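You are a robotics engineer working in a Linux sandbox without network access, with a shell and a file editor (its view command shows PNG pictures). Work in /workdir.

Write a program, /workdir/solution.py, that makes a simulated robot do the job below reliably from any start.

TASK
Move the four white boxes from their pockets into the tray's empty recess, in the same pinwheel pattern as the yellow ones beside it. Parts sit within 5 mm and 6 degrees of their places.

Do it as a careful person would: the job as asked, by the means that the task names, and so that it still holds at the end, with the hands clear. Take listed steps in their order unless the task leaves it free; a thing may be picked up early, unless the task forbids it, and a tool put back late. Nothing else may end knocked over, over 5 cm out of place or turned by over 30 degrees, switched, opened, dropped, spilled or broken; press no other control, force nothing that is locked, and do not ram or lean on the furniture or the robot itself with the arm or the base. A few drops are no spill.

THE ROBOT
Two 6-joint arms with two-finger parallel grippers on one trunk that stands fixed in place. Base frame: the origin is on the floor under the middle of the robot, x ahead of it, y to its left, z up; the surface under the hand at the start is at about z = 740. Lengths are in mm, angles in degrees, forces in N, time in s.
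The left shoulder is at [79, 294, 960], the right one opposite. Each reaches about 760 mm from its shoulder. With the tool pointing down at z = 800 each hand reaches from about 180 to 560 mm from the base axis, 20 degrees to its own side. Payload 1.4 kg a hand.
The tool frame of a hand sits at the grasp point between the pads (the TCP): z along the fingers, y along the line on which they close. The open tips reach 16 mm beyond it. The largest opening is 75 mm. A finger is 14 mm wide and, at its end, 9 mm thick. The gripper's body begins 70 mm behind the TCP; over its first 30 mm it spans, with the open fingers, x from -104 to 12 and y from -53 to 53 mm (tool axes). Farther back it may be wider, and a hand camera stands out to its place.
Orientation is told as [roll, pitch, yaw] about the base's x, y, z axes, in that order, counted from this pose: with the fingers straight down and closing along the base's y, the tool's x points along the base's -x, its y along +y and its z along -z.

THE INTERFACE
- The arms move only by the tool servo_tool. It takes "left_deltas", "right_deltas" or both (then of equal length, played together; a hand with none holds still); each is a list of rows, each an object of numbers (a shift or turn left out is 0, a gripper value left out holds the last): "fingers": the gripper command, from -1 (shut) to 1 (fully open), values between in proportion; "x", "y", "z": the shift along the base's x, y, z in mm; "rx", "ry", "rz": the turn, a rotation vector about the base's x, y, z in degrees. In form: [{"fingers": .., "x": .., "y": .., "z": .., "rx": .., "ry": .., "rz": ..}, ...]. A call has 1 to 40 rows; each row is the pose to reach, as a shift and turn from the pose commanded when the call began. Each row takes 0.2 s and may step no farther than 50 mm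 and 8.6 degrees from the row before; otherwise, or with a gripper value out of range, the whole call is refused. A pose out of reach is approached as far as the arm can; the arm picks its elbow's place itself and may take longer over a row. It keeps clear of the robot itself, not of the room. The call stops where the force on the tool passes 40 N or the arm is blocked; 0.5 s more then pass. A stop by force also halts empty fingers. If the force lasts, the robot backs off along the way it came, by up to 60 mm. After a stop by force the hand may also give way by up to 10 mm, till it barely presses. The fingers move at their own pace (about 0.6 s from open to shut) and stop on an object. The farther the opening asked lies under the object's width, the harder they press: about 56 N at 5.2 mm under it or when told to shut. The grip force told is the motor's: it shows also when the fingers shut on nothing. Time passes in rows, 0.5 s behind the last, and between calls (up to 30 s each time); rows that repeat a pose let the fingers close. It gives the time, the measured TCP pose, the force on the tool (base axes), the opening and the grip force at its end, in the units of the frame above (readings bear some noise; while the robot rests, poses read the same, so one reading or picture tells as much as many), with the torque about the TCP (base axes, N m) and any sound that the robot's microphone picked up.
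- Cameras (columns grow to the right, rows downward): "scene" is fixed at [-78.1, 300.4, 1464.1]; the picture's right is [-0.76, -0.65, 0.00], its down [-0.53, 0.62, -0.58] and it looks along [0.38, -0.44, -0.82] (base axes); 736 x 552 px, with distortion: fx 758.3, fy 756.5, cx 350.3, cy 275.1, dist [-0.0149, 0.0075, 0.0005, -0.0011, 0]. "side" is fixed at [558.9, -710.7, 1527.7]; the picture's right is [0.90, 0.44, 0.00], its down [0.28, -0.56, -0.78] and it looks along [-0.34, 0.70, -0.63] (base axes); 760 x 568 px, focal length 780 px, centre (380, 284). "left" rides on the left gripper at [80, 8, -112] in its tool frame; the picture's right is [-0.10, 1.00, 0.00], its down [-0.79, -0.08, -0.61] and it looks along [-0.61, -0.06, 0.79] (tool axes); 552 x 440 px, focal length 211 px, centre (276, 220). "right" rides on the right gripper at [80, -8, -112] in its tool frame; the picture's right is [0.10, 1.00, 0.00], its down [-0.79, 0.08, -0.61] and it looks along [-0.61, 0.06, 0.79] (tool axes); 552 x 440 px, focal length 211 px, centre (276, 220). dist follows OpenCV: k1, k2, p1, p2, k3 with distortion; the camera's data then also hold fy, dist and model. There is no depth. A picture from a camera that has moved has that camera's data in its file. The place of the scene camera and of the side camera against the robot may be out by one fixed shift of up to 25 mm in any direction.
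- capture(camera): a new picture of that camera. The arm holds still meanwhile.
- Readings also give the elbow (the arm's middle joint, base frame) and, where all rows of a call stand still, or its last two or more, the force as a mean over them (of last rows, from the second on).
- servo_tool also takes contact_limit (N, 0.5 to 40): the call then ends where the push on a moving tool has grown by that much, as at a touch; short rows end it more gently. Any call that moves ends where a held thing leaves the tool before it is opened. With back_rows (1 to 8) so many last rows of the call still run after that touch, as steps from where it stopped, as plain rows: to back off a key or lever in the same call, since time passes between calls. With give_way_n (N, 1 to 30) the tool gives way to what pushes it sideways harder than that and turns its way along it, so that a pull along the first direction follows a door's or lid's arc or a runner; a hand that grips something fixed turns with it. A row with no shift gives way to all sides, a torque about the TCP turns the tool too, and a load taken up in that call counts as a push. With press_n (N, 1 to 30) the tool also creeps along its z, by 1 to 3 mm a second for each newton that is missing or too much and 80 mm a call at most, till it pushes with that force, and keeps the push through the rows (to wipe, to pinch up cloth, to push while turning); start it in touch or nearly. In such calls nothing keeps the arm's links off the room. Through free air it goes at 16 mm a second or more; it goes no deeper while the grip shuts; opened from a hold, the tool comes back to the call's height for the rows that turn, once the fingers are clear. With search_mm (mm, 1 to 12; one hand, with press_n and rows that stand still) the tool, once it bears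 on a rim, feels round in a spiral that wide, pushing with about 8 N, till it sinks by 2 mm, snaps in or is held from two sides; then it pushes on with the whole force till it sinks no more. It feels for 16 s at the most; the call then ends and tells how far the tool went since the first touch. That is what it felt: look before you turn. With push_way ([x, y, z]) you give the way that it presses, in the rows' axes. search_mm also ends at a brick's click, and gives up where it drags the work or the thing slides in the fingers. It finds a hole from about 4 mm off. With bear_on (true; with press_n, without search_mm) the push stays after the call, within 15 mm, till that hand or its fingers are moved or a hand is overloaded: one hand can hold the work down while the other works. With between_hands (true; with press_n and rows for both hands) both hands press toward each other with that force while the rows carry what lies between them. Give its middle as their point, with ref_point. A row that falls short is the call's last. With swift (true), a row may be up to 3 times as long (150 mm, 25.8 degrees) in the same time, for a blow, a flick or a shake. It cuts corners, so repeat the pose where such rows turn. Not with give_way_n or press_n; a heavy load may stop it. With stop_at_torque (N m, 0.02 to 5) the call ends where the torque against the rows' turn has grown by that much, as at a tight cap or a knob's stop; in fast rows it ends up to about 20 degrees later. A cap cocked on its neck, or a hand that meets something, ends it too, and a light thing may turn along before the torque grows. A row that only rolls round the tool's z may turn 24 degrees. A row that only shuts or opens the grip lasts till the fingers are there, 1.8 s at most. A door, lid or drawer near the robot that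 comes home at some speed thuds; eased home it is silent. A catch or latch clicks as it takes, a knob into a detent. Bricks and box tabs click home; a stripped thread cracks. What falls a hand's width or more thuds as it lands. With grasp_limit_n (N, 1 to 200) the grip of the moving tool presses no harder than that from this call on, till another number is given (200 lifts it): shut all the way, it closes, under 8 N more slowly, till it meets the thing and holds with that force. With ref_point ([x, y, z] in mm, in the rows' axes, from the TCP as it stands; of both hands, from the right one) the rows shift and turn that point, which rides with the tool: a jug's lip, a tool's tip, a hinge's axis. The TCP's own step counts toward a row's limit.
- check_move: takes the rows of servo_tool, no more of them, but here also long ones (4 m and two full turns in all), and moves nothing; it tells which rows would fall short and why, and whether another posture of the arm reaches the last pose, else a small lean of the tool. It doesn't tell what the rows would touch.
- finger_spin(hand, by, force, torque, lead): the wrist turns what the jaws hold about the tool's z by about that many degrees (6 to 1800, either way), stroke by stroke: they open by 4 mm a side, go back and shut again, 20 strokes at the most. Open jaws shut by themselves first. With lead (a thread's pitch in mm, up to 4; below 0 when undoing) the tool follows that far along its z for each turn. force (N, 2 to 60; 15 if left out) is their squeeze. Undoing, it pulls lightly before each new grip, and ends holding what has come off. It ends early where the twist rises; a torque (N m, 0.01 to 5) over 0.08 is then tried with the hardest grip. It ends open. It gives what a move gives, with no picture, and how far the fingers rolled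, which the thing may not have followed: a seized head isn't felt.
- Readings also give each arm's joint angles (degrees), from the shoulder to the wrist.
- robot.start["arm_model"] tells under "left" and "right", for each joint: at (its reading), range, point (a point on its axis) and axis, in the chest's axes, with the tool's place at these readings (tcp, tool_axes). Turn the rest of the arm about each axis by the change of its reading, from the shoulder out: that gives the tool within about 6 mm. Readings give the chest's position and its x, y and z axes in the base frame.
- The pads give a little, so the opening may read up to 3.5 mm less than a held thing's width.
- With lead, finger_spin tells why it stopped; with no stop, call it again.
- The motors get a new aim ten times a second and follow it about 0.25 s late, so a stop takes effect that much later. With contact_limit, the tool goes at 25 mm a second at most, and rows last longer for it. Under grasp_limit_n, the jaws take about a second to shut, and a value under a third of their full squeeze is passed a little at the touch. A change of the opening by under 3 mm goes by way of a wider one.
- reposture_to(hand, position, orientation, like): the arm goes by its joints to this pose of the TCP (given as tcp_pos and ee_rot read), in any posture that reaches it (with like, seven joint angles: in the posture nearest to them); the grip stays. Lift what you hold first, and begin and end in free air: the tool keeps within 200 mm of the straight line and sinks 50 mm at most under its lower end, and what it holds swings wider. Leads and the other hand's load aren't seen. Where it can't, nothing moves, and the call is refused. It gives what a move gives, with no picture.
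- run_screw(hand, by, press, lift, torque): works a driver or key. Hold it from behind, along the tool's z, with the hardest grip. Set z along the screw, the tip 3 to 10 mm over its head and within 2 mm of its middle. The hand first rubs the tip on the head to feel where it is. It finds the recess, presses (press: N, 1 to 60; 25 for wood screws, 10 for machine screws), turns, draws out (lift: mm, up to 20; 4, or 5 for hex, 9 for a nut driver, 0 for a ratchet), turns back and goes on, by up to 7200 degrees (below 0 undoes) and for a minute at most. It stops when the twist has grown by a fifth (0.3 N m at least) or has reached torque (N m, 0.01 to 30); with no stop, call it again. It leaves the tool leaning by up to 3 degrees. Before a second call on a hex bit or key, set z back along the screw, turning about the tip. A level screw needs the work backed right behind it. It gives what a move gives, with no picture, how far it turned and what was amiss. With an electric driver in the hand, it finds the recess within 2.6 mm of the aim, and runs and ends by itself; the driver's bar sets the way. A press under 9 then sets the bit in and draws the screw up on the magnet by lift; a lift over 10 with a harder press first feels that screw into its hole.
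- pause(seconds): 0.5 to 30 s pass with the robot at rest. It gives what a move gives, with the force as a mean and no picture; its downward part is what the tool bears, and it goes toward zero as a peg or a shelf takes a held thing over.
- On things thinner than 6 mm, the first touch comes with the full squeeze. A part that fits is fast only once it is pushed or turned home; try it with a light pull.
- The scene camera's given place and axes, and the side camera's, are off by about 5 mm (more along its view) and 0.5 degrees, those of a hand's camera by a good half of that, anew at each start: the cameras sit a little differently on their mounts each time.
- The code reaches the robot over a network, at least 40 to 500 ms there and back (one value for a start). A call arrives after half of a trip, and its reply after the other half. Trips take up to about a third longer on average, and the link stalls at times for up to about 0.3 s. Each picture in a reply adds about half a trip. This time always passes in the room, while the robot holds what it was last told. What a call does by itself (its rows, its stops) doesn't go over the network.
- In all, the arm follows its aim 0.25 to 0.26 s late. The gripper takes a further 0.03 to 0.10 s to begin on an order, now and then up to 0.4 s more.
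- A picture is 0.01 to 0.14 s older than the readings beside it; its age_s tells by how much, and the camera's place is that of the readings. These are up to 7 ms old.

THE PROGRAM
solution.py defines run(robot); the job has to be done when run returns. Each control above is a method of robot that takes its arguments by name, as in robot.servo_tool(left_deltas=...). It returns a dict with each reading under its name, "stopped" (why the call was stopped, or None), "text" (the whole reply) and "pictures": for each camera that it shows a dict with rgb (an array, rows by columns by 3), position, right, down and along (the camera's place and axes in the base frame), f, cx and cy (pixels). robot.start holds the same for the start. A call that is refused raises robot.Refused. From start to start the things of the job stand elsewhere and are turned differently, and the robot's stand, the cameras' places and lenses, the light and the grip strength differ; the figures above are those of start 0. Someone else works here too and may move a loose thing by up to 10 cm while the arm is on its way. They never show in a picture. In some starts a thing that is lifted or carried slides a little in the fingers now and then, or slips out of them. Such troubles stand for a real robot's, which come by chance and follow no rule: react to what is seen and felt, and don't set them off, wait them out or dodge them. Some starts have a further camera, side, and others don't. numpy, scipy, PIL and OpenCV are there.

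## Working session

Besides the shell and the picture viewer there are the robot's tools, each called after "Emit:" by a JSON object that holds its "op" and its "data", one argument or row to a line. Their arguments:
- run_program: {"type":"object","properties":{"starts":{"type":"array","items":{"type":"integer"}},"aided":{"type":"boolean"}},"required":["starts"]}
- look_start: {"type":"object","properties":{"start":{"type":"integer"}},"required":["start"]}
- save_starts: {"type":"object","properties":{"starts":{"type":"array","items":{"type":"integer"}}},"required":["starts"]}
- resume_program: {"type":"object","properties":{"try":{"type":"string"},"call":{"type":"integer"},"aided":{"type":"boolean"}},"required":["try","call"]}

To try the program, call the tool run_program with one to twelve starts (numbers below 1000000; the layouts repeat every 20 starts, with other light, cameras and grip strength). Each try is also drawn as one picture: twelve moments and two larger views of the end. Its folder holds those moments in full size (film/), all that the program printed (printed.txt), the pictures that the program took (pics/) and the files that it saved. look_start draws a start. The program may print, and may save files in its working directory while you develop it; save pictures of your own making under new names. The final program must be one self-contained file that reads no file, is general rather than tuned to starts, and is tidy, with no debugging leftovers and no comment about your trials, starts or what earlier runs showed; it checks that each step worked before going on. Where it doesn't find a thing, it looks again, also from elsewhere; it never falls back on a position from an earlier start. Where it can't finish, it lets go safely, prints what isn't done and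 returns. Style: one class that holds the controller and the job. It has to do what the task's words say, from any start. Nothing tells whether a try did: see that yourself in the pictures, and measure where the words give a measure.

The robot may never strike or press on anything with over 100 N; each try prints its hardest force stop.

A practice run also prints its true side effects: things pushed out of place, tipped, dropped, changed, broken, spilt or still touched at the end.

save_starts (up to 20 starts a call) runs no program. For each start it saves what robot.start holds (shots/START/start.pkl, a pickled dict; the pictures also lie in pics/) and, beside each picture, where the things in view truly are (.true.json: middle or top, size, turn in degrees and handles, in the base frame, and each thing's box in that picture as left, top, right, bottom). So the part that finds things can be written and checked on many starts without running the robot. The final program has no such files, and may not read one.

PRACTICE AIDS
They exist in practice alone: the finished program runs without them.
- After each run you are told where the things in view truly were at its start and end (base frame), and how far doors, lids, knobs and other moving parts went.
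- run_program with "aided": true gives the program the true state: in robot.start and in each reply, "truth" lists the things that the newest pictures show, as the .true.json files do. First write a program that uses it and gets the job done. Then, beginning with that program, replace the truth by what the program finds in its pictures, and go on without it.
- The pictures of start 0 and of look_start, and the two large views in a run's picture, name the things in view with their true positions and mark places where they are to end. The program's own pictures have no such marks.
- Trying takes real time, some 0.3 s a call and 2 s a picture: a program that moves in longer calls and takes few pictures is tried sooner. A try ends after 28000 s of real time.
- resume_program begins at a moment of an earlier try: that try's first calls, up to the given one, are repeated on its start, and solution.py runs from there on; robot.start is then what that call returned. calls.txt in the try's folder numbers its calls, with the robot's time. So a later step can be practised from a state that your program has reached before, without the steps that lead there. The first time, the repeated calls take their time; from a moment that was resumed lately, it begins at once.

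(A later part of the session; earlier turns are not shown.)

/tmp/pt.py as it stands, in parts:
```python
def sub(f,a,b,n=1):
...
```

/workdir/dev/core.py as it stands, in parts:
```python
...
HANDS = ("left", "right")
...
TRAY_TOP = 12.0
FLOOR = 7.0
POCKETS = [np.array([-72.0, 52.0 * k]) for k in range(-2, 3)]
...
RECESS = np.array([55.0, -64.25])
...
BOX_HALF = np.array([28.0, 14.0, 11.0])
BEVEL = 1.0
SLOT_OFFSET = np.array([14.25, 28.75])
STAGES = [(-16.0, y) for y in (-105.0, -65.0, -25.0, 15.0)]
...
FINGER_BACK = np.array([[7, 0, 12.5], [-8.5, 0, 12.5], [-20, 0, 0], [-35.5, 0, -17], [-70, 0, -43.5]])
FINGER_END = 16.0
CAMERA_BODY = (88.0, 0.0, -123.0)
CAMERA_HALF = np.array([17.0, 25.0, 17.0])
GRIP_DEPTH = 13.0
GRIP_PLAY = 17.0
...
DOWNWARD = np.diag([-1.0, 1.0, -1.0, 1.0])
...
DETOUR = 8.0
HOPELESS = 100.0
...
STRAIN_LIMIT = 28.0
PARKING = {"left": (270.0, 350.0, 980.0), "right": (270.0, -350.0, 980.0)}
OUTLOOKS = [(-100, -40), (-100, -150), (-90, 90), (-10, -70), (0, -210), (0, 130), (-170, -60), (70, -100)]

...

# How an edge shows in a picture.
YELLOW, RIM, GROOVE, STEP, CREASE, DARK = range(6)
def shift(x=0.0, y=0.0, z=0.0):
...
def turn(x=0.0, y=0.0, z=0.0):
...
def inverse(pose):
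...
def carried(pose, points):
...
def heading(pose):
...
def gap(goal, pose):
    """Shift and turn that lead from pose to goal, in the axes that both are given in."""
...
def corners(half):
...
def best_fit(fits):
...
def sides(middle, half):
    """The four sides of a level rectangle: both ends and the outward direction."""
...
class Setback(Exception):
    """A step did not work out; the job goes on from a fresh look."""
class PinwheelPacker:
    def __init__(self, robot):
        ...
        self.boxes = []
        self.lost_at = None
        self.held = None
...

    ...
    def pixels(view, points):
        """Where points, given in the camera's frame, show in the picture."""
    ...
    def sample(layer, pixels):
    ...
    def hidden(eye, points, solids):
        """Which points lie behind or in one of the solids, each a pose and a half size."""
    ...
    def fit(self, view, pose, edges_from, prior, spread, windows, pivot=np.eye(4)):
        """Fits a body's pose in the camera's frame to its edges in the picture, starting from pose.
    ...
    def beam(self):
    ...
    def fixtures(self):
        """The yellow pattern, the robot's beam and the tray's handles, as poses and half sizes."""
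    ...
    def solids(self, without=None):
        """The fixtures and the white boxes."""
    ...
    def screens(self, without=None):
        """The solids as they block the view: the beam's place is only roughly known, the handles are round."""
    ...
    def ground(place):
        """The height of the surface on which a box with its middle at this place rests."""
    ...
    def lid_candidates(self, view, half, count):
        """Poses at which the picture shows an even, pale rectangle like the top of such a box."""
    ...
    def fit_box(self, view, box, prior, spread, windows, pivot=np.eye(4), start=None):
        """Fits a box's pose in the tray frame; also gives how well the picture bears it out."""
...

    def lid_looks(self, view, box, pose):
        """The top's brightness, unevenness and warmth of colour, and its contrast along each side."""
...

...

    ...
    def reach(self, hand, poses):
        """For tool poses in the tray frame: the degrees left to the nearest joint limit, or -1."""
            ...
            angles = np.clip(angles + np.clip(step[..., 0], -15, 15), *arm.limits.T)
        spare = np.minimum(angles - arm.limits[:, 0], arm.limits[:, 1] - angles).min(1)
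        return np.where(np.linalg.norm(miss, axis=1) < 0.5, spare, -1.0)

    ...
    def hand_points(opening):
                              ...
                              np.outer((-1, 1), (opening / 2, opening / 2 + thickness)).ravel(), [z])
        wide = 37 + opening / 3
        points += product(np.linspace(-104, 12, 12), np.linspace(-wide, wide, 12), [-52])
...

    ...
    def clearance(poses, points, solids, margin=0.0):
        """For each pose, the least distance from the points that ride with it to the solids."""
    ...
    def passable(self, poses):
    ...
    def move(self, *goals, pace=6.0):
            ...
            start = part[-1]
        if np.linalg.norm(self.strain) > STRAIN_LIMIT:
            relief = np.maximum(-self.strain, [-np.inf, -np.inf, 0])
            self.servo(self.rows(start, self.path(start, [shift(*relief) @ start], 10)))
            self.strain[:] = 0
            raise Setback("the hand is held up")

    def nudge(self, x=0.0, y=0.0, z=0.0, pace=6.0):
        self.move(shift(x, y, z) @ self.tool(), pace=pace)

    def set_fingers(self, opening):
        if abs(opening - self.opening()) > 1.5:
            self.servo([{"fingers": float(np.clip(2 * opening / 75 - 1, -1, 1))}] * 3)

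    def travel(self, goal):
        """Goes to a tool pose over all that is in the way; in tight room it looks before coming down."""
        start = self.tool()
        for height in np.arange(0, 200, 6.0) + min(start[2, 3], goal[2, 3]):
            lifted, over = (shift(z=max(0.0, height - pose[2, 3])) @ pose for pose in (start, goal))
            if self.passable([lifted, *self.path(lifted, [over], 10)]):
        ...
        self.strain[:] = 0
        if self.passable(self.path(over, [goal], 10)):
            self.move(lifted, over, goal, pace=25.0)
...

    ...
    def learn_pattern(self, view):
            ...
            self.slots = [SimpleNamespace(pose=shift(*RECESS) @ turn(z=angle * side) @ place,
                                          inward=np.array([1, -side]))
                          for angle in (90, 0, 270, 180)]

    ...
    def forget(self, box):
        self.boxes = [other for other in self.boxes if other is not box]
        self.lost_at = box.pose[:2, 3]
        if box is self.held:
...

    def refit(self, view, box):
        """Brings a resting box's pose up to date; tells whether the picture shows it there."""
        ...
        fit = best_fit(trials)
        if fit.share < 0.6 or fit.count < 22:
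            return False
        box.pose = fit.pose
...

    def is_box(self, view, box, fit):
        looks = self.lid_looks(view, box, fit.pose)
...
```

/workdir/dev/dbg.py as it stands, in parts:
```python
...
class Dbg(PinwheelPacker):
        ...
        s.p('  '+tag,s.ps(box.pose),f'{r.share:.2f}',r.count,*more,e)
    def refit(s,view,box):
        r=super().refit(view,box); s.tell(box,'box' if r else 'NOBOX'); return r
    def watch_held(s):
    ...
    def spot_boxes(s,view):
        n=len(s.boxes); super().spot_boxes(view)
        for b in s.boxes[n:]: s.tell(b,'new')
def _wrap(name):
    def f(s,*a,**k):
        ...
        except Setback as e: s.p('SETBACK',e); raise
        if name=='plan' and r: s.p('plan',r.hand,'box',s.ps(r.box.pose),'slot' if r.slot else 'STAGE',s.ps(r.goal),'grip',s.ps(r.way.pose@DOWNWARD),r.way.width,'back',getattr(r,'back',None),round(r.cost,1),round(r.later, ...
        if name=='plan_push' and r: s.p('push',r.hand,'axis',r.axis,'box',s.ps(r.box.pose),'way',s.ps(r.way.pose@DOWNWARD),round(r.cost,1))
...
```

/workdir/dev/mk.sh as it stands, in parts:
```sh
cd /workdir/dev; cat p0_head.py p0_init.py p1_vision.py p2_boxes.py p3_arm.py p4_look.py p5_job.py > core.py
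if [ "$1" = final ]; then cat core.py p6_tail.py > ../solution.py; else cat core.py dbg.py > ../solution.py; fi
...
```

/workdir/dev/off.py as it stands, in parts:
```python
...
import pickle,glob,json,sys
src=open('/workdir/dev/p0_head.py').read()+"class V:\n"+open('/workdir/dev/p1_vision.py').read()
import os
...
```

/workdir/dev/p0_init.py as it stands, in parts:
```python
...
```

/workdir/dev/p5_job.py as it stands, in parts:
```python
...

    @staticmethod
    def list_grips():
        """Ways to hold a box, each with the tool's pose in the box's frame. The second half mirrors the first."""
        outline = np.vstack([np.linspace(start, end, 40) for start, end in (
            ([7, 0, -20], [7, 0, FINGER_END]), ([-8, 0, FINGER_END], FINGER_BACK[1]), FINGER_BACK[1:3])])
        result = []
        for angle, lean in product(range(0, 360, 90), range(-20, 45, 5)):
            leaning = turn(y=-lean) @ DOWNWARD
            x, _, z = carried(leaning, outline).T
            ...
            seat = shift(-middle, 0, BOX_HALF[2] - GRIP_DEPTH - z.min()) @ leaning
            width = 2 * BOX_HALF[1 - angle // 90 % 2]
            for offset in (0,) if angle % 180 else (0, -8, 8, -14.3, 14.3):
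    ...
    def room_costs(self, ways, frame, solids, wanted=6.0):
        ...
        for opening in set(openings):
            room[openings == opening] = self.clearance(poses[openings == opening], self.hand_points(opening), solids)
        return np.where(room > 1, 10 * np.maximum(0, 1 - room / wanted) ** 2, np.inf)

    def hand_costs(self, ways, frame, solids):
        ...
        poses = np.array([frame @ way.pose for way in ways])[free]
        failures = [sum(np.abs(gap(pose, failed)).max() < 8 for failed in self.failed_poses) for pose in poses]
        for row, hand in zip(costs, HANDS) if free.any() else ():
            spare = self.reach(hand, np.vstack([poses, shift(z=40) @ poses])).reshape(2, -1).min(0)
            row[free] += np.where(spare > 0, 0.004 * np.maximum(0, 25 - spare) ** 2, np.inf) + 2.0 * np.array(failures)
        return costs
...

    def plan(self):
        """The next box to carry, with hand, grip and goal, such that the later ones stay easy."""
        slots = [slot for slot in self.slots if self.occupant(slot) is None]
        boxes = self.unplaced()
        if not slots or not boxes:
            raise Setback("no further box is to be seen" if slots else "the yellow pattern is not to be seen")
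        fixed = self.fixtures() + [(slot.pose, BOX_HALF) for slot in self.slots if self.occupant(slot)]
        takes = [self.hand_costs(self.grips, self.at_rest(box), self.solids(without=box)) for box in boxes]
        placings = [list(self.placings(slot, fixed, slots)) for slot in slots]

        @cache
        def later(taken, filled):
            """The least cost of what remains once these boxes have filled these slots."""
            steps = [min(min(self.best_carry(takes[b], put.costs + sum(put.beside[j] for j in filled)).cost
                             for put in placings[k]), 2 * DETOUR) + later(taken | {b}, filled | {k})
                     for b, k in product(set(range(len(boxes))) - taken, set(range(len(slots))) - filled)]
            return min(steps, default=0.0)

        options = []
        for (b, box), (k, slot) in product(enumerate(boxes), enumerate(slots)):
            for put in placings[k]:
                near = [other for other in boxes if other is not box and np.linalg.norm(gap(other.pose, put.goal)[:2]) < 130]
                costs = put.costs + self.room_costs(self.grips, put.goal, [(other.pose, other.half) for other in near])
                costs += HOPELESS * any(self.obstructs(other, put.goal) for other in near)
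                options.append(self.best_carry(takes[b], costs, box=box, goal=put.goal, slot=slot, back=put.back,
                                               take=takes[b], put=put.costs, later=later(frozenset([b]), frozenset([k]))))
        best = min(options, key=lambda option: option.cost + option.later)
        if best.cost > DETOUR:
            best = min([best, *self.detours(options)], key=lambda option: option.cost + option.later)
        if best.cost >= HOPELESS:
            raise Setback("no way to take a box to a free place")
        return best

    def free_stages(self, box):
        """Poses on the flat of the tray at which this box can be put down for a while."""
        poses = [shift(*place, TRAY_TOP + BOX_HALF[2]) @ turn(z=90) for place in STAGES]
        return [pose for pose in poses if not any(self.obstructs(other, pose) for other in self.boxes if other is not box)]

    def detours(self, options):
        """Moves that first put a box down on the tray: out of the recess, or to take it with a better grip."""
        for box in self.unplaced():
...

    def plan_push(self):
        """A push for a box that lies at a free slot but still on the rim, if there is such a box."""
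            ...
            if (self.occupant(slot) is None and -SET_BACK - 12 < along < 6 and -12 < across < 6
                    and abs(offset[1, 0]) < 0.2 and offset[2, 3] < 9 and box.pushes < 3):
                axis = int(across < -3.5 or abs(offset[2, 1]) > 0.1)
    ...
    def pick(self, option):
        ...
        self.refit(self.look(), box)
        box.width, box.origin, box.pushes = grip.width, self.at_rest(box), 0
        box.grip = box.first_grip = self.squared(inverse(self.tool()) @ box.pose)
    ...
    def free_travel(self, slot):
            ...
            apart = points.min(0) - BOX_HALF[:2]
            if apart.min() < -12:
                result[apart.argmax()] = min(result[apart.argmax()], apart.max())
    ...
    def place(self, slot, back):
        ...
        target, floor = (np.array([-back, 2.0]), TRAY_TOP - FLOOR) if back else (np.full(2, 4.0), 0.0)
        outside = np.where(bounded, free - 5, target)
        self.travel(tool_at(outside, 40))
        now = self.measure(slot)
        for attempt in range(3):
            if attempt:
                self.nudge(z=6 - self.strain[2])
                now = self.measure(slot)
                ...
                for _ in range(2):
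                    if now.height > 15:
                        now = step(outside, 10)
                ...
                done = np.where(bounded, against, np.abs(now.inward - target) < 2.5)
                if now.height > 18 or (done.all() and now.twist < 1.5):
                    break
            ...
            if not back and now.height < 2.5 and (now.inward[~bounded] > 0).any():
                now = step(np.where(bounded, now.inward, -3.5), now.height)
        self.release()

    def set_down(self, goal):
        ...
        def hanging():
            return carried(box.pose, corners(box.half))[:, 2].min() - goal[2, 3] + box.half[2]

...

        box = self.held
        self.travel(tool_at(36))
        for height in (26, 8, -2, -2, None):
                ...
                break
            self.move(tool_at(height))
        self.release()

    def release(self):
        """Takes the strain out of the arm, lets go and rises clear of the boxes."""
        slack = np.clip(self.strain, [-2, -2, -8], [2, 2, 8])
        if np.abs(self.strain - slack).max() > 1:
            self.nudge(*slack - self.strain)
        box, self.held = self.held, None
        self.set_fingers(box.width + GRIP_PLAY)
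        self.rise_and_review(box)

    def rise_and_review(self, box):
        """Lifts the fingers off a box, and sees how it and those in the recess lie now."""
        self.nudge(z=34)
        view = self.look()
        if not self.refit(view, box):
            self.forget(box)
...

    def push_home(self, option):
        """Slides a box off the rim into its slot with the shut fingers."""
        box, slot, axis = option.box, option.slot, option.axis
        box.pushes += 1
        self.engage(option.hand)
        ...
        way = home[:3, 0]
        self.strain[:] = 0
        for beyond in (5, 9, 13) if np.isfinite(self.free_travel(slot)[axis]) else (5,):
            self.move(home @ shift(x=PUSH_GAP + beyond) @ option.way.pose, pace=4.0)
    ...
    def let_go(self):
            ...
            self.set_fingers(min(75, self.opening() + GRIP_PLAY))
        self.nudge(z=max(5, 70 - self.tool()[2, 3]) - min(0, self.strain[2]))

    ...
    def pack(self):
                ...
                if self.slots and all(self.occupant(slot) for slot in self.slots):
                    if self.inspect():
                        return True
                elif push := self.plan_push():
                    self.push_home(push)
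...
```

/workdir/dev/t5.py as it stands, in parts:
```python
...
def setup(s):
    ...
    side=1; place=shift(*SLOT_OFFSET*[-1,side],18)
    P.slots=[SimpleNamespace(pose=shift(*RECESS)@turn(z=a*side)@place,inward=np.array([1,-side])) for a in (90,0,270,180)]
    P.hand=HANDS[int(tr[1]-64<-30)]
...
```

```bash
cd /workdir/dev && rm -rf /tmp/dev_v4 && cp -r . /tmp/dev_v4 && cat > /tmp/patch2.py <<'EOF'
import sys,re; sys.path.insert(0,'/tmp')
from pt import sub
def between(f,a,b,new):
    s=open('/workdir/dev/'+f).read(); i=s.index(a); j=s.index(b,i) if b else len(s)
    open('/workdir/dev/'+f,'w').write(s[:i]+new+s[j:])
# head
sub('p0_head.py',"FINGER_END = 16.0\n","""# The room that a finger takes up, in steps from its tip: each step's back (x), underside (z) and thickness.
FINGER_STEPS = np.array([[-7.5, 17.5, 9.0], [-32.5, 5.0, 9.0], [-53.5, -13.0, 18.0], [-76.0, -34.0, 22.0]])
""")
sub('p0_head.py',"BEVEL = 1.0\n","ON_SIDE_HALF = BOX_HALF[[0, 2, 1]]\nBEVEL = 1.0\n")
sub('p0_head.py',"# How an edge shows","""# How a dropped box may lie, other than flat on its ground: its half size, its top's rise, its roll and pitch.
POSTURES = [(ON_SIDE_HALF, 6, 0, 0), (BOX_HALF, 20, 0, 0)] + [
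    (BOX_HALF, rise, roll * sign, pitch * sign) for sign in (-1, 1)
    for rise, roll, pitch in ((0, 10, 0), (0, 0, 6), (8, 28, 0), (10, 0, 20))]
TIPPING_TURN = 50.0

# How an edge shows""")
sub('p0_head.py',"OUTLOOKS = [(-100, -40), (-100, -150), (-90, 90), (-10, -70), (0, -210), (0, 130), (-170, -60), (70, -100)]",
 "OUTLOOKS = [(-100, -40), (-100, -150), (-90, 90), (-10, -70), (0, -210), (0, 130), (-170, -60), (70, -100)]")
# arm
between('p3_arm.py',"    @staticmethod\n    def hand_points","        wide = 37",'''    @staticmethod
    def hand_points(opening, play=0.0):
        """Points all over the gripper and its camera in the tool frame, with the fingers closing by play."""
        points = []
        for back, bottom, thickness in FINGER_STEPS:
            across = np.linspace(max(0.0, opening - play) / 2, opening / 2 + thickness, 3)
            points += product(np.linspace(back, 7, round(-back / 9) + 2), np.r_[-across, across], (bottom, bottom - 8))
''')
sub('p3_arm.py',"""        spare = np.minimum(angles - arm.limits[:, 0], arm.limits[:, 1] - angles).min(1)
""","""        spare = (np.minimum(angles - arm.limits[:, 0], arm.limits[:, 1] - angles) * [2, 2, 1, 2, 2, 2]).min(1)
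""")
sub('p3_arm.py',"""the degrees left to the nearest joint limit, or -1.\"\"\"""","""how much the joints have to spare, the elbow above all, or -1.\"\"\"""")
between('p3_arm.py',"        if np.linalg.norm(self.strain) > STRAIN_LIMIT:","    def nudge",'''        if np.linalg.norm(self.strain) > STRAIN_LIMIT:
            self.relax()
            raise Setback("the hand is held up")

    def relax(self, slack=(2, 2, 3)):
        """Takes the strain out of the arm, but for some slack, by bringing its aim back to where it is."""
        excess = self.strain - np.clip(self.strain, -np.array(slack), slack)
        if np.abs(excess).max() > 1:
            start = self.tool()
            self.servo(self.rows(start, self.path(start, [shift(*-excess) @ start] * 2, 8)))
        self.strain[:] = 0

''')
sub('p3_arm.py','''coming down."""
        start = self.tool()
''','''coming down."""
        self.relax((8, 8, 8))
        start = self.tool()
''')
sub('p3_arm.py',"""        self.strain[:] = 0
        if self.passable(self.path(over""","""        if self.passable(self.path(over""")
# look
sub('p4_look.py',"inward=np.array([1, -side]))","inward=np.array([1, -side]), pushes=0)")
sub('p4_look.py',"def refit(self, view, box):","def refit(self, view, box, least_share=0.6):")
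sub('p4_look.py',"""        if fit.share < 0.6 or fit.count < 22:
""","""        sunken = fit.pose[2, 3] < min(self.ground(fit.pose[:3, 3]), FLOOR) + box.half[2] - 4.5
        if fit.share < least_share or fit.count < 22 or sunken:
""")
between('p4_look.py',"    def is_box",None,'''    def is_box(self, view, box):
        looks = self.lid_looks(view, box)
        return (looks is not None and box.share > 0.68 and box.count > 40 and looks.rough < 0.13
                and looks.light > 90 and looks.contrast > 0.15)

    def sighting(self, view, guess, half, spread, windows):
        """A box fitted to the picture from a guess at its pose."""
        box = self.fit_box(view, SimpleNamespace(half=half), guess, spread, windows)
        box.half = half
        return box

    def sight_box(self, view, guess):
        """The box that best explains a top which shows where that of a level box at guess would."""
        level = self.sighting(view, guess, BOX_HALF, [3, 3, 1, 1, 1, 4], (3, 2, 1.5))
        level.merit *= 1.2
        boxes = [level]
        lid = carried(guess, [0, 0, BOX_HALF[2]])
        sight = inverse(view.tray)[:3, 3] - lid
        for half, rise, roll, pitch in POSTURES if 0.3 < level.share < 0.88 else ():
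            pose = shift(*lid + sight * rise / sight[2]) @ turn(z=heading(guess)) @ turn(roll, pitch) @ shift(z=-half[2])
            box = self.sighting(view, pose, half, [5, 5, 3, 6, 6, 6], (6, 4, 2.5, 1.5))
            if box.share > 0.78:
                boxes.append(box)
        return best_fit(boxes)

    def spot_boxes(self, view):
        """Adds the white boxes that the picture shows and that are not known yet, the clearest first."""
        def apart(pose):
            return self.clearance([pose], np.linspace(-1, 1, 5)[:, None] * [18, 0, 0], self.solids())[0] > 6

        guesses = [shift(*pocket, FLOOR + BOX_HALF[2]) for pocket in POCKETS] + [slot.pose for slot in self.slots]
        guesses += self.lid_candidates(view, BOX_HALF, 10)
        while len(self.boxes) < 4:
            sighted = [(guess, self.sight_box(view, guess)) for guess in guesses]
            sighted = [(guess, box) for guess, box in sighted if box.share > 0.5 and apart(box.pose)]
            boxes = [box for _, box in sighted if self.is_box(view, box)]
            if not boxes:
                break
            self.boxes.append(best_fit(boxes))
            guesses = [guess for guess, box in sighted if apart(box.pose)]

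    def outlook(self, x, y, height=170):
        """Brings a hand over this place, high enough to see a good part of the table; tells whether one gets there."""
        poses = [shift(x - back, y, height) @ turn(y=-lean) @ DOWNWARD
                 for back, lean in ((0, 0), (0, 10), (0, 20), (30, 20), (70, 20), (110, 20), (-30, 0), (-60, 0))]
        free = self.clearance(poses, self.hand_points(75), [self.beam()]) > 25
        ease = {hand: np.minimum(self.reach(hand, poses), 20) * free for hand in (self.hand, *HANDS)}
        hand = max(ease, key=lambda hand: ease[hand].max() + 5 * (hand == self.hand))
        if ease[hand].max() <= 0:
            return False
        self.engage(hand)
        self.travel(poses[ease[hand].argmax()])
        self.set_fingers(75)
        return True

    def survey(self):
        """Checks the boxes at the recess, then looks around until the pattern and all four boxes are known."""
        near = [box for box in self.boxes if np.linalg.norm(box.pose[:2, 3] - RECESS) < 65]
        if near and self.outlook(*RECESS, height=110):
            view = self.look()
            for box in near:
                if not self.refit(view, box, 0.72):
                    self.forget(box)
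            if len(self.boxes) < 4:
                self.spot_boxes(view)
        for x, y in self.lost_at + OUTLOOKS:
            if self.slots and len(self.boxes) == 4:
                break
            if self.outlook(x, y):
                view = self.look()
                if not self.slots:
                    self.learn_pattern(view)
                self.spot_boxes(view)
        if len(self.boxes) == 4:
            self.lost_at = []
''')
sub('p4_look.py',"self.lost_at = box.pose[:2, 3]","self.lost_at = [box.pose[:2, 3], *self.lost_at[:2]]")
sub('p0_init.py',"self.lost_at = None","self.lost_at = []")
between('p2_boxes.py',"    def lid_looks",None,'''    def lid_looks(self, view, box):
        """The brightness and unevenness of a box's top, and how it stands out from what lies around it."""
        def shown(points):
            points = carried(box.pose, np.c_[points, np.full(len(points), box.half[2])])
            spot = self.pixels(view, carried(view.tray, points))[None]
            seen = self.sample(view.clear, spot)[0] > 0
            seen &= ~self.hidden(inverse(view.tray)[:3, 3], points, self.screens(without=box))
            return np.log(self.sample(view.rgb, spot)[0].mean(1) + 5), seen

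        grid = np.array(list(product(np.linspace(-1, 1, 13), np.linspace(-1, 1, 7)))) * (box.half[:2] - 3)
        light, seen = shown(grid)
        if seen.mean() < 0.4:
            return None
        contrast = []
        for start, end, outward in sides(np.zeros(2), box.half):
            line = np.linspace(start, end, 14)[1:-1]
            (inside, seen_in), *outside = (shown(line + reach * outward) for reach in (-3, 2.5, 5))
            both = seen_in & outside[0][1] & outside[1][1]
            if both.sum() > 3:
                contrast.append(min(abs(np.median((inside - level)[both])) for level, _ in outside))
        return SimpleNamespace(light=np.exp(np.median(light[seen])), rough=light[seen].std(),
                               contrast=np.mean(contrast) if contrast else 0.0)

''')
# job
between('p5_job.py',"        outline = np.vstack([np.linspace(start, end, 40)","            width = 2","""        back, end, _ = FINGER_STEPS[0]
        result = []
        for angle, lean in product(range(0, 360, 90), range(-20, 45, 5)):
            leaning = turn(y=-lean) @ DOWNWARD
            lowest = carried(leaning, [[7, 0, end], [back, 0, end]])[:, 2].min()
            middle = carried(leaning, [0, 0, end - GRIP_DEPTH / 2])[0]
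            seat = shift(-middle, 0, BOX_HALF[2] - GRIP_DEPTH - lowest) @ leaning
""")
sub('p5_job.py',"""            room[openings == opening] = self.clearance(poses[openings == opening], self.hand_points(opening), solids)
""","""            alike = openings == opening
            room[alike] = self.clearance(poses[alike], self.hand_points(opening, GRIP_PLAY), solids)
""")
sub('p5_job.py',"failures = [sum(np.abs(gap(pose, failed)).max() < 8 for failed in self.failed_poses) for pose in poses]",
 "failures = [sum(np.all(np.abs(gap(pose, failed)) < np.repeat((10, 22), 3)) for failed in self.failed_poses)\n                    for pose in poses]")
sub('p5_job.py',"+ 2.0 * np.array(failures)","+ 3.0 * np.array(failures)")
between('p5_job.py',"    def plan(self):","    def plan_push",'''    def plan(self):
        """The next box to carry, with hand, grip and goal, such that the later ones stay easy."""
        slots = [slot for slot in self.slots if self.occupant(slot) is None]
        boxes = self.unplaced()
        if not slots or not boxes:
            raise Setback("no further box is to be seen" if slots else "the yellow pattern is not to be seen")
        fixed = self.fixtures() + [(slot.pose, BOX_HALF) for slot in self.slots if self.occupant(slot)]
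        takes = [self.take_costs(box) for box in boxes]
        placings = [list(self.placings(slot, fixed, slots)) for slot in slots]

        @cache
        def later(taken, filled):
            """The least cost of what remains once these boxes have filled these slots."""
            steps = [min(min(self.best_carry(takes[b], put.costs + sum(put.beside[j] for j in filled)).cost
                             for put in placings[k]), 2 * DETOUR) + later(taken | {b}, filled | {k})
                     for b, k in product(set(range(len(boxes))) - taken, set(range(len(slots))) - filled)]
            return min(steps, default=0.0)

        options = []
        for (b, box), (k, slot) in product(enumerate(boxes), enumerate(slots)):
            for put in placings[k]:
                near = [other for other in boxes if other is not box and np.linalg.norm(gap(other.pose, put.goal)[:2]) < 130]
                costs = put.costs + self.room_costs(self.grips, put.goal, [(other.pose, other.half) for other in near])
                costs += HOPELESS * (box.half is ON_SIDE_HALF or any(self.obstructs(other, put.goal) for other in near))
                options.append(self.best_carry(takes[b], costs, box=box, goal=put.goal, slot=slot, back=put.back,
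                                               take=takes[b], put=put.costs, later=later(frozenset([b]), frozenset([k]))))
        astray = [box for box in boxes if self.in_the_way(box)]
        for choice in filter(None, (astray, boxes)):
            direct = [option for option in options if any(option.box is box for box in choice)]
            best = min(direct, key=lambda option: option.cost + option.later)
            if best.cost > DETOUR:
                best = min([best, *self.detours(choice, direct)], key=lambda option: option.cost + option.later)
            if best.cost < HOPELESS:
                return best
        return self.make_room(boxes)

    def take_costs(self, box):
        """The costs of taking a box as it lies; one on its side is taken by its ends."""
        costs = self.hand_costs(self.grips, self.at_rest(box), self.solids(without=box))
        return costs + [HOPELESS * (grip.width not in 2 * box.half[:2]) for grip in self.grips]

    def in_the_way(self, box):
        """Whether a box lies askew, on top of something or at the recess, and so had better go first."""
        return self.at_rest(box) is box.pose or any(self.obstructs(box, slot.pose) for slot in self.slots)

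    def free_stages(self, box):
        """Poses on the flat of the tray at which this box can be put down for a while."""
        poses = [shift(*place, TRAY_TOP + BOX_HALF[2]) @ turn(z=90) for place in STAGES]
        return [pose for pose in poses if not any(self.obstructs(other, pose) for other in self.boxes if other is not box)]

    def detours(self, boxes, options):
        """Moves that first put a box down on the tray, to take it with a better grip or to tip it off its side."""
        for box in boxes:
            onward = [option for option in options if option.box is box]
            for stage in self.free_stages(box):
                there = self.hand_costs(self.grips, stage, self.solids(without=box))
                later = min(min(self.best_carry(there, then.put).cost, 2 * DETOUR) + then.later for then in onward)
                for roll in (-TIPPING_TURN, TIPPING_TURN) if box.half is ON_SIDE_HALF else (0,):
                    goal = stage @ shift(z=6 * bool(roll)) @ turn(x=roll)
                    costs = self.hand_costs(self.grips, goal, self.solids(without=box)) if roll else there
                    yield self.best_carry(onward[0].take, costs + DETOUR / 2, box=box, goal=goal, slot=None, later=later)

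    def make_room(self, stuck):
        """A move that takes a placed box away from beside one that cannot be gripped."""
        options = [self.best_carry(self.take_costs(box), self.hand_costs(self.grips, stage, self.solids(without=box)),
                                   box=box, goal=stage, slot=None)
                   for box in filter(None, map(self.occupant, self.slots))
                   if any(self.obstructs(other, box.pose) for other in stuck) for stage in self.free_stages(box)]
        best = min(options, key=lambda option: option.cost, default=None)
        if best is None or best.cost >= HOPELESS:
            for box in stuck:
                self.forget(box)
            raise Setback("no way to take a box to a free place")
        return best

''')
sub('p5_job.py',"and box.pushes < 3):","and box.half is BOX_HALF and slot.pushes < 3):")
sub('p5_job.py',"box.width, box.origin, box.pushes = grip.width, self.at_rest(box), 0","box.width, box.origin = grip.width, self.at_rest(box)")
sub('p5_job.py',"            if apart.min() < -12:","            if apart.min() < -12 and apart.max() < 14:")
sub('p5_job.py',"""        outside = np.where(bounded, free - 5, target)
        self.travel(tool_at(outside, 40))
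        now = self.measure(slot)
        for attempt in range(3):
            if attempt:
""","""        slot.pushes = 0
        self.travel(tool_at(np.where(bounded, free - 5, target), 40))
        now = self.measure(slot)
        for attempt in range(3):
            outside = np.where(bounded, free - 5 - 2 * attempt, target)
            if attempt:
""")
sub('p5_job.py',"if now.height > 15:","if now.height > 15 and self.strain[2] > -9:")
sub('p5_job.py',"if now.height > 18 or (done.all() and now.twist < 1.5):","if now.height > 18 or now.pushed.max() > 15 or (done.all() and now.twist < 1.5):")
sub('p5_job.py',"""now.height)
        self.release()
""","""now.height)
        self.review(self.release())
""")
sub('p5_job.py',"[:, 2].min() - goal[2, 3] + box.half[2]","[:, 2].min() - ground")
sub('p5_job.py',"""        box = self.held
        self.travel(tool_at(36))""","""        box, ground = self.held, carried(goal, corners(self.held.half))[:, 2].min()
        self.travel(tool_at(36))""")
between('p5_job.py',"""            self.move(tool_at(height))
        self.release()""","    def push_home",'''            self.move(tool_at(height))
        self.forget(self.release())

    def release(self):
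        """Lets go of the held box without strain, rises clear of it and gives it."""
        self.relax((2, 2, 8))
        box, self.held = self.held, None
        self.set_fingers(box.width + GRIP_PLAY)
        self.nudge(z=34)
        return box

    def review(self, box):
        """Sees how a box lies now."""
        if not self.refit(self.look(), box):
            self.forget(box)

''')
sub('p5_job.py',"        box.pushes += 1","        slot.pushes += 1")
sub('p5_job.py',"        self.rise_and_review(box)","        self.nudge(z=34)\n        self.review(box)")
sub('p5_job.py',"""                    if self.inspect():
                        return True
                elif push""","""                    return True
                if push""")
sub('p5_job.py',"""        self.nudge(z=max(5, 70 - self.tool()[2, 3]) - min(0, self.strain[2]))""","""        self.relax()
        self.nudge(z=max(5, 70 - self.tool()[2, 3]))""")
sub('dbg.py',"def refit(s,view,box):\n        r=super().refit(view,box)","def refit(s,view,box,*a):\n        r=super().refit(view,box,*a)")
sub('dbg.py',"round(r.later,1)","round(getattr(r,'later',0),1)")
sub('dbg.py',"for b in s.boxes[n:]: s.tell(b,'new')","for b in s.boxes[n:]: s.tell(b,'new' if b.half is BOX_HALF else 'newSIDE')")
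sub('t5.py',"inward=np.array([1,-side]))","inward=np.array([1,-side]),pushes=0)")
EOF
python3 /tmp/patch2.py; sh mk.sh; grep -n "FINGER_END" core.py; export OMP_NUM_THREADS=1 OPENBLAS_NUM_THREADS=1; time python3 t5.py 0 2 6 7 9
```

```text
== 0 [377. 110. 740.]
  left   box [ -80. -198.] -26 w56 lean 15 yaw -116->-0 back 0.0 cost 0.0 later 1.3 8.6s
  left   box [-72. -52.] 0 w56 lean 15 yaw -90->-90 back 0.0 cost 0.0 later 1.3 6.1s
  left   box [-72.   0.] 0 w56 lean 15 yaw -90->-0 back 0.0 cost 0.2 later 1.1 3.5s
  left   box [-72.  52.] 0 w56 lean 15 yaw -90->-90 back 21.0 cost 1.1 later 0.0 1.7s
     push left axis 0 lean 15 yaw -90 rel -90 cost 0.0
== 2 [377.  60. 740.]
  left   box [ -99. -208.] -116 w28 lean 15 yaw -116->-90 back 0.0 cost 0.0 later 5.3 6.6s
  left   box [-72.   0.] 0 w56 lean 20 yaw -90->-90 back 0.0 cost 0.3 later 5.0 5.2s
  left   box [-72.  52.] 0 w56 lean 15 yaw -90->-0 back 0.0 cost 0.2 later 3.0 3.3s
  left   box [-158.  -24.] 93 w56 lean -10 yaw 3->-90 back 21.0 cost 3.0 later 0.0 1.4s
     push left axis 0 lean 15 yaw -90 rel -90 cost 0.0
== 6 [527. -40. 740.]
  right  box [-143.  -81.] -91 w56 lean 35 yaw -1->-0 back 0.0 cost 1.2 later 8.1 8.2s
  right  box [-72. -52.] 0 w28 lean 25 yaw 0->0 back 0.0 cost 0.9 later 7.2 5.7s
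  right  box [-72.   0.] 0 w28 lean 30 yaw 0->90 back 0.0 cost 1.4 later 5.8 2.8s
  right  box [-72.  52.] 0 w28 lean 25 yaw -0->-0 back 0.0 cost 5.8 later 0.0 1.7s
== 7 [377. -40. 740.]
  right  box [-140.    5.] 86 w56 lean -5 yaw -4->-0 back 0.0 cost 5.1 later 1.8 7.5s
  right  box [-120. -203.] 150 w56 lean 5 yaw 60->90 back 0.0 cost 0.6 later 1.1 5.2s
  right  box [-72. -52.] 0 w56 lean 15 yaw 90->-0 back 0.0 cost 0.0 later 1.1 3.5s
  right  box [-72.  52.] 0 w56 lean 15 yaw 90->90 back 21.0 cost 1.1 later 0.0 1.6s
     push right axis 0 lean 15 yaw 90 rel -90 cost 0.0
== 9 [377. -90. 740.]
  right  box [-150. -101.] -123 w28 lean -10 yaw 57->90 back 0.0 cost 4.9 later 2.6 8.8s
  right  box [-150.   81.] 84 w56 lean -10 yaw -6->90 back 0.0 cost 1.5 later 1.1 6.2s
  right  box [-72. -52.] 0 w56 lean 15 yaw 90->-0 back 0.0 cost 0.0 later 1.1 3.9s
  right  box [-72.   0.] 0 w56 lean 15 yaw 90->90 back 21.0 cost 1.1 later 0.0 1.7s
     push right axis 0 lean 15 yaw 90 rel -90 cost 0.0
real	1m35.994s
user	1m33.593s
sys	0m2.110s
```

```bash
cd /workdir/dev; ls -la; wc -l p*.py dbg.py; cat p0_head.py p0_init.py
```

```text
total 396
drwxr-xr-x 2 agent agent  4096 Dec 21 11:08 .
drwxr-xr-x 8 agent agent  4096 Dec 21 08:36 ..
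-rw-r--r-- 1 agent agent  1503 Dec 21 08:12 base.py
-rw-r--r-- 1 agent agent   848 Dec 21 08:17 cal1.py
-rw-r--r-- 1 agent agent  1886 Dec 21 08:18 cal2.pkl
-rw-r--r-- 1 agent agent  4952 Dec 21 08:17 cal2.py
-rw-r--r-- 1 agent agent  2331 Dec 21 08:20 cal3.py
-rw-r--r-- 1 agent agent   864 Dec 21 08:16 chk.py
-rw-r--r-- 1 agent agent 73433 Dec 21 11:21 core.py
-rw-r--r-- 1 agent agent  3942 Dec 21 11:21 dbg.py
-rw-r--r-- 1 agent agent   937 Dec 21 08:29 kin.py
-rw-r--r-- 1 agent agent   258 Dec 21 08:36 mk.sh
-rw-r--r-- 1 agent agent   104 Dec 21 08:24 mkx.sh
-rw-r--r-- 1 agent agent  1158 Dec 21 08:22 off.py
-rw-r--r-- 1 agent agent  2067 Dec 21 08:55 ov.py
-rw-r--r-- 1 agent agent  6102 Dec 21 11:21 p0_head.py
-rw-r--r-- 1 agent agent   501 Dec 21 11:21 p0_init.py
-rw-r--r-- 1 agent agent 16914 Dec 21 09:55 p1_vision.py
-rw-r--r-- 1 agent agent  5134 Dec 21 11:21 p2_boxes.py
-rw-r--r-- 1 agent agent  9893 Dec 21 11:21 p3_arm.py
-rw-r--r-- 1 agent agent 11033 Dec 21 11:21 p4_look.py
-rw-r--r-- 1 agent agent 23856 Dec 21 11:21 p5_job.py
-rw-r--r-- 1 agent agent    48 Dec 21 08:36 p6_tail.py
-rw-r--r-- 1 agent agent   475 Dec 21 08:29 plot.py
-rw-r--r-- 1 agent agent   836 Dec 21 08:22 t1.py
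-rw-r--r-- 1 agent agent  1002 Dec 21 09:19 t10.py
-rw-r--r-- 1 agent agent  1584 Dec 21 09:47 t11.py
-rw-r--r-- 1 agent agent   186 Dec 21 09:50 t12.py
-rw-r--r-- 1 agent agent  1136 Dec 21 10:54 t13.py
-rw-r--r-- 1 agent agent  1295 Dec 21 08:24 t2.py
-rw-r--r-- 1 agent agent   795 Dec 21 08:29 t3.py
-rw-r--r-- 1 agent agent 97550 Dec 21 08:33 t4.pkl
-rw-r--r-- 1 agent agent  1847 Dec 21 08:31 t4.py
-rw-r--r-- 1 agent agent  2004 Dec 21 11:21 t5.py
-rw-r--r-- 1 agent agent   802 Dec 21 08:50 t6.py
-rw-r--r-- 1 agent agent  1938 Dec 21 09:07 t7.py
-rw-r--r-- 1 agent agent   750 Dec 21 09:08 t8.py
-rw-r--r-- 1 agent agent   864 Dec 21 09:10 t9.py
-rw-r--r-- 1 agent agent   250 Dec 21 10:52 tr.sh
-rw-r--r-- 1 agent agent   829 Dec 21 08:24 x2.py
-rw-r--r-- 1 agent agent   873 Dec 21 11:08 x3.py
-rw-r--r-- 1 agent agent  2419 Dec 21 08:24 x_base.py
-rw-r--r-- 1 agent agent  1162 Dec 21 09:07 zoom.py
  166 p0_head.py
   16 p0_init.py
  292 p1_vision.py
   81 p2_boxes.py
  190 p3_arm.py
  210 p4_look.py
  452 p5_job.py
    2 p6_tail.py
    6 plot.py
   57 dbg.py
 1472 total
"""Packs four white boxes into the tray's empty recess, in the pattern of the yellow ones.

The arms' readings are some millimetres and degrees off, so the work is steered by the hand
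cameras: in each picture the edges of tray, fingers and boxes are fitted to their known shapes.
Poses are 4 x 4 matrices, in millimetres. The tray frame has its origin on the table under the
tray's middle, x from the pockets toward the recesses and z up.
"""
from functools import cache
from itertools import product
from types import SimpleNamespace

import cv2
import numpy as np
from scipy.spatial.transform import Rotation

HANDS = ("left", "right")
TABLE_Z = 740.0

# The tray and the boxes, in the tray frame.
TRAY_HALF = np.array([120.0, 160.0])
TRAY_TOP = 12.0
FLOOR = 7.0
POCKETS = [np.array([-72.0, 52.0 * k]) for k in range(-2, 3)]
POCKET_HALF = np.array([29.0, 15.0])
RECESS = np.array([55.0, -64.25])
RECESS_HALF = np.array([43.75, 43.75])
PATTERN = np.array([55.0, 64.25])
PATTERN_HALF = np.array([42.6, 42.6, 11.0])
HANDLE_BARS = [((0.0, 149.0 * side, 48.0), (56.0, 6.0, 6.0)) for side in (-1, 1)] + [
    ((50.0 * end, 149.0 * side, 27.0), (6.0, 6.0, 27.0)) for side in (-1, 1) for end in (-1, 1)]
BOX_HALF = np.array([28.0, 14.0, 11.0])
ON_SIDE_HALF = BOX_HALF[[0, 2, 1]]
BEVEL = 1.0
SLOT_OFFSET = np.array([14.25, 28.75])
STAGES = [(-16.0, y) for y in (-105.0, -65.0, -25.0, 15.0)]
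CLUTTER_TOP = 33.0

# A finger's outline in the tool frame, y counted from its pad: camera-side edge and sloping edge.
FINGER_FRONT = np.array([[7, 2.0, 12.5], [7, 3.8, 2.5], [7, 7.3, -16.5], [7, 17.7, -40.5], [7, 22.0, -50.5]])
FINGER_BACK = np.array([[7, 0, 12.5], [-8.5, 0, 12.5], [-20, 0, 0], [-35.5, 0, -17], [-70, 0, -43.5]])
# The room that a finger takes up, in steps from its tip: each step's back (x), underside (z) and thickness.
FINGER_STEPS = np.array([[-7.5, 17.5, 9.0], [-32.5, 5.0, 9.0], [-53.5, -13.0, 18.0], [-76.0, -34.0, 22.0]])
CAMERA_BODY = (88.0, 0.0, -123.0)
CAMERA_HALF = np.array([17.0, 25.0, 17.0])
GRIP_DEPTH = 13.0
GRIP_PLAY = 17.0
SET_BACK = 21.0
PUSH_GAP = 2.0
PUSH_HEIGHT = 6.0
DOWNWARD = np.diag([-1.0, 1.0, -1.0, 1.0])

# The robot's own beam along the table's near edge, in the base frame.
BEAM = (58.0, 0.0, 828.0)
BEAM_HALF = np.array([100.0, 900.0, 40.0])

# Costs in planning: of putting a box down on the way, and of what cannot be done.
DETOUR = 8.0
HOPELESS = 100.0

ELBOW_LEAST = 38.0
JOINT_MARGIN = 7.0
STRAIN_LIMIT = 28.0
PARKING = {"left": (270.0, 350.0, 980.0), "right": (270.0, -350.0, 980.0)}
OUTLOOKS = [(-100, -40), (-100, -150), (-90, 90), (-10, -70), (0, -210), (0, 130), (-170, -60), (70, -100)]

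# Offsets of the hand, in millimetres and degrees, from which a doubtful fit of the tray is begun.
SCATTER = np.vstack([np.zeros(6), *(np.diag([8, 8, 8, 3.5, 3.5, 3.5]) * sign for sign in (-1, 1))])

# How a dropped box may lie, other than flat on its ground: its half size, its top's rise, its roll and pitch.
POSTURES = [(ON_SIDE_HALF, 6, 0, 0), (BOX_HALF, 20, 0, 0)] + [
    (BOX_HALF, rise, roll * sign, pitch * sign) for sign in (-1, 1)
    for rise, roll, pitch in ((0, 10, 0), (0, 0, 6), (8, 28, 0), (10, 0, 20))]
TIPPING_TURN = 50.0

# How an edge shows in a picture.
YELLOW, RIM, GROOVE, STEP, CREASE, DARK = range(6)


def shift(x=0.0, y=0.0, z=0.0):
    pose = np.eye(4)
    pose[:3, 3] = x, y, z
    return pose


def turn(x=0.0, y=0.0, z=0.0):
    pose = np.eye(4)
    pose[:3, :3] = Rotation.from_rotvec([x, y, z], degrees=True).as_matrix()
    return pose


def inverse(pose):
    return np.linalg.inv(pose)


def carried(pose, points):
    return np.asarray(points) @ pose[:3, :3].T + pose[:3, 3]


def heading(pose):
    return np.degrees(np.arctan2(pose[1, 0], pose[0, 0]))


def rotation_vector(matrix):
    return Rotation.from_matrix(matrix[:3, :3]).as_rotvec(degrees=True)


def tilt(pose):
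    return np.degrees(np.arccos(np.clip(pose[2, 2], -1, 1)))


def gap(goal, pose):
    """Shift and turn that lead from pose to goal, in the axes that both are given in."""
    return np.r_[goal[:3, 3] - pose[:3, 3], rotation_vector(goal[:3, :3] @ pose[:3, :3].T)]


def moved(pose, step):
    """The pose after a shift and a turn about its own origin, both in the outer axes."""
    result = turn(*step[3:]) @ pose
    result[:3, 3] = pose[:3, 3] + step[:3]
    return result


def between(start, goal, part):
    """A tool pose part of the way to goal; the hand turns the way that keeps it facing ahead."""
    bearings = [heading(pose @ turn(z=90)) - 90 for pose in (start @ DOWNWARD, goal @ DOWNWARD)]
    first, last = (np.array(bearings) + 180) % 360 - 180
    rest = gap(turn(z=-last) @ goal, turn(z=-first) @ start)[3:]
    pose = turn(z=first + part * (last - first)) @ turn(*rest * part) @ turn(z=-first) @ start
    pose[:3, 3] = start[:3, 3] + part * (goal[:3, 3] - start[:3, 3])
    return pose


def corners(half):
    return np.array(list(product((-1, 1), repeat=3))) * half


def best_fit(fits):
    return max(fits, key=lambda fit: fit.merit)


def sole(half):
    """Points all over a box's underside."""
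    return np.array(list(product(np.linspace(-1, 1, 7), np.linspace(-1, 1, 4), [-1]))) * half


def edge(start, end, outward, kind, spacing=4.0, margin=2.5):
    """Samples of a straight edge, one row each: point, direction, outward direction, kind."""
    start, end = np.asarray(start, float), np.asarray(end, float)
    length = np.linalg.norm(end - start)
    along = (end - start) / length
    reach = np.linspace(margin, length - margin, max(2, round(length / spacing)))
    return np.c_[start + reach[:, None] * along, np.tile(np.r_[along, outward, kind], (len(reach), 1))]


def sides(middle, half):
    """The four sides of a level rectangle: both ends and the outward direction."""
    for axis, sign in product((0, 1), (-1, 1)):
        outward, along = sign * np.eye(2)[axis], np.eye(2)[1 - axis]
        centre = middle + outward * half[:2]
        yield centre - along * half[:2], centre + along * half[:2], outward


class Setback(Exception):
    """A step did not work out; the job goes on from a fresh look."""


class PinwheelPacker:
    def __init__(self, robot):
        self.robot = robot
        self.state = dict(robot.start)
        self.arms = {hand: self.arm_model(hand) for hand in HANDS}
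        self.grips = self.list_grips()
        self.pushers = self.list_pushers()
        self.hand = None
        self.tray = shift(400, 0, TABLE_Z)
        self.slots = []
        self.boxes = []
        self.lost_at = []
        self.held = None
        self.strain = np.zeros(3)
        self.failed_poses = []
```

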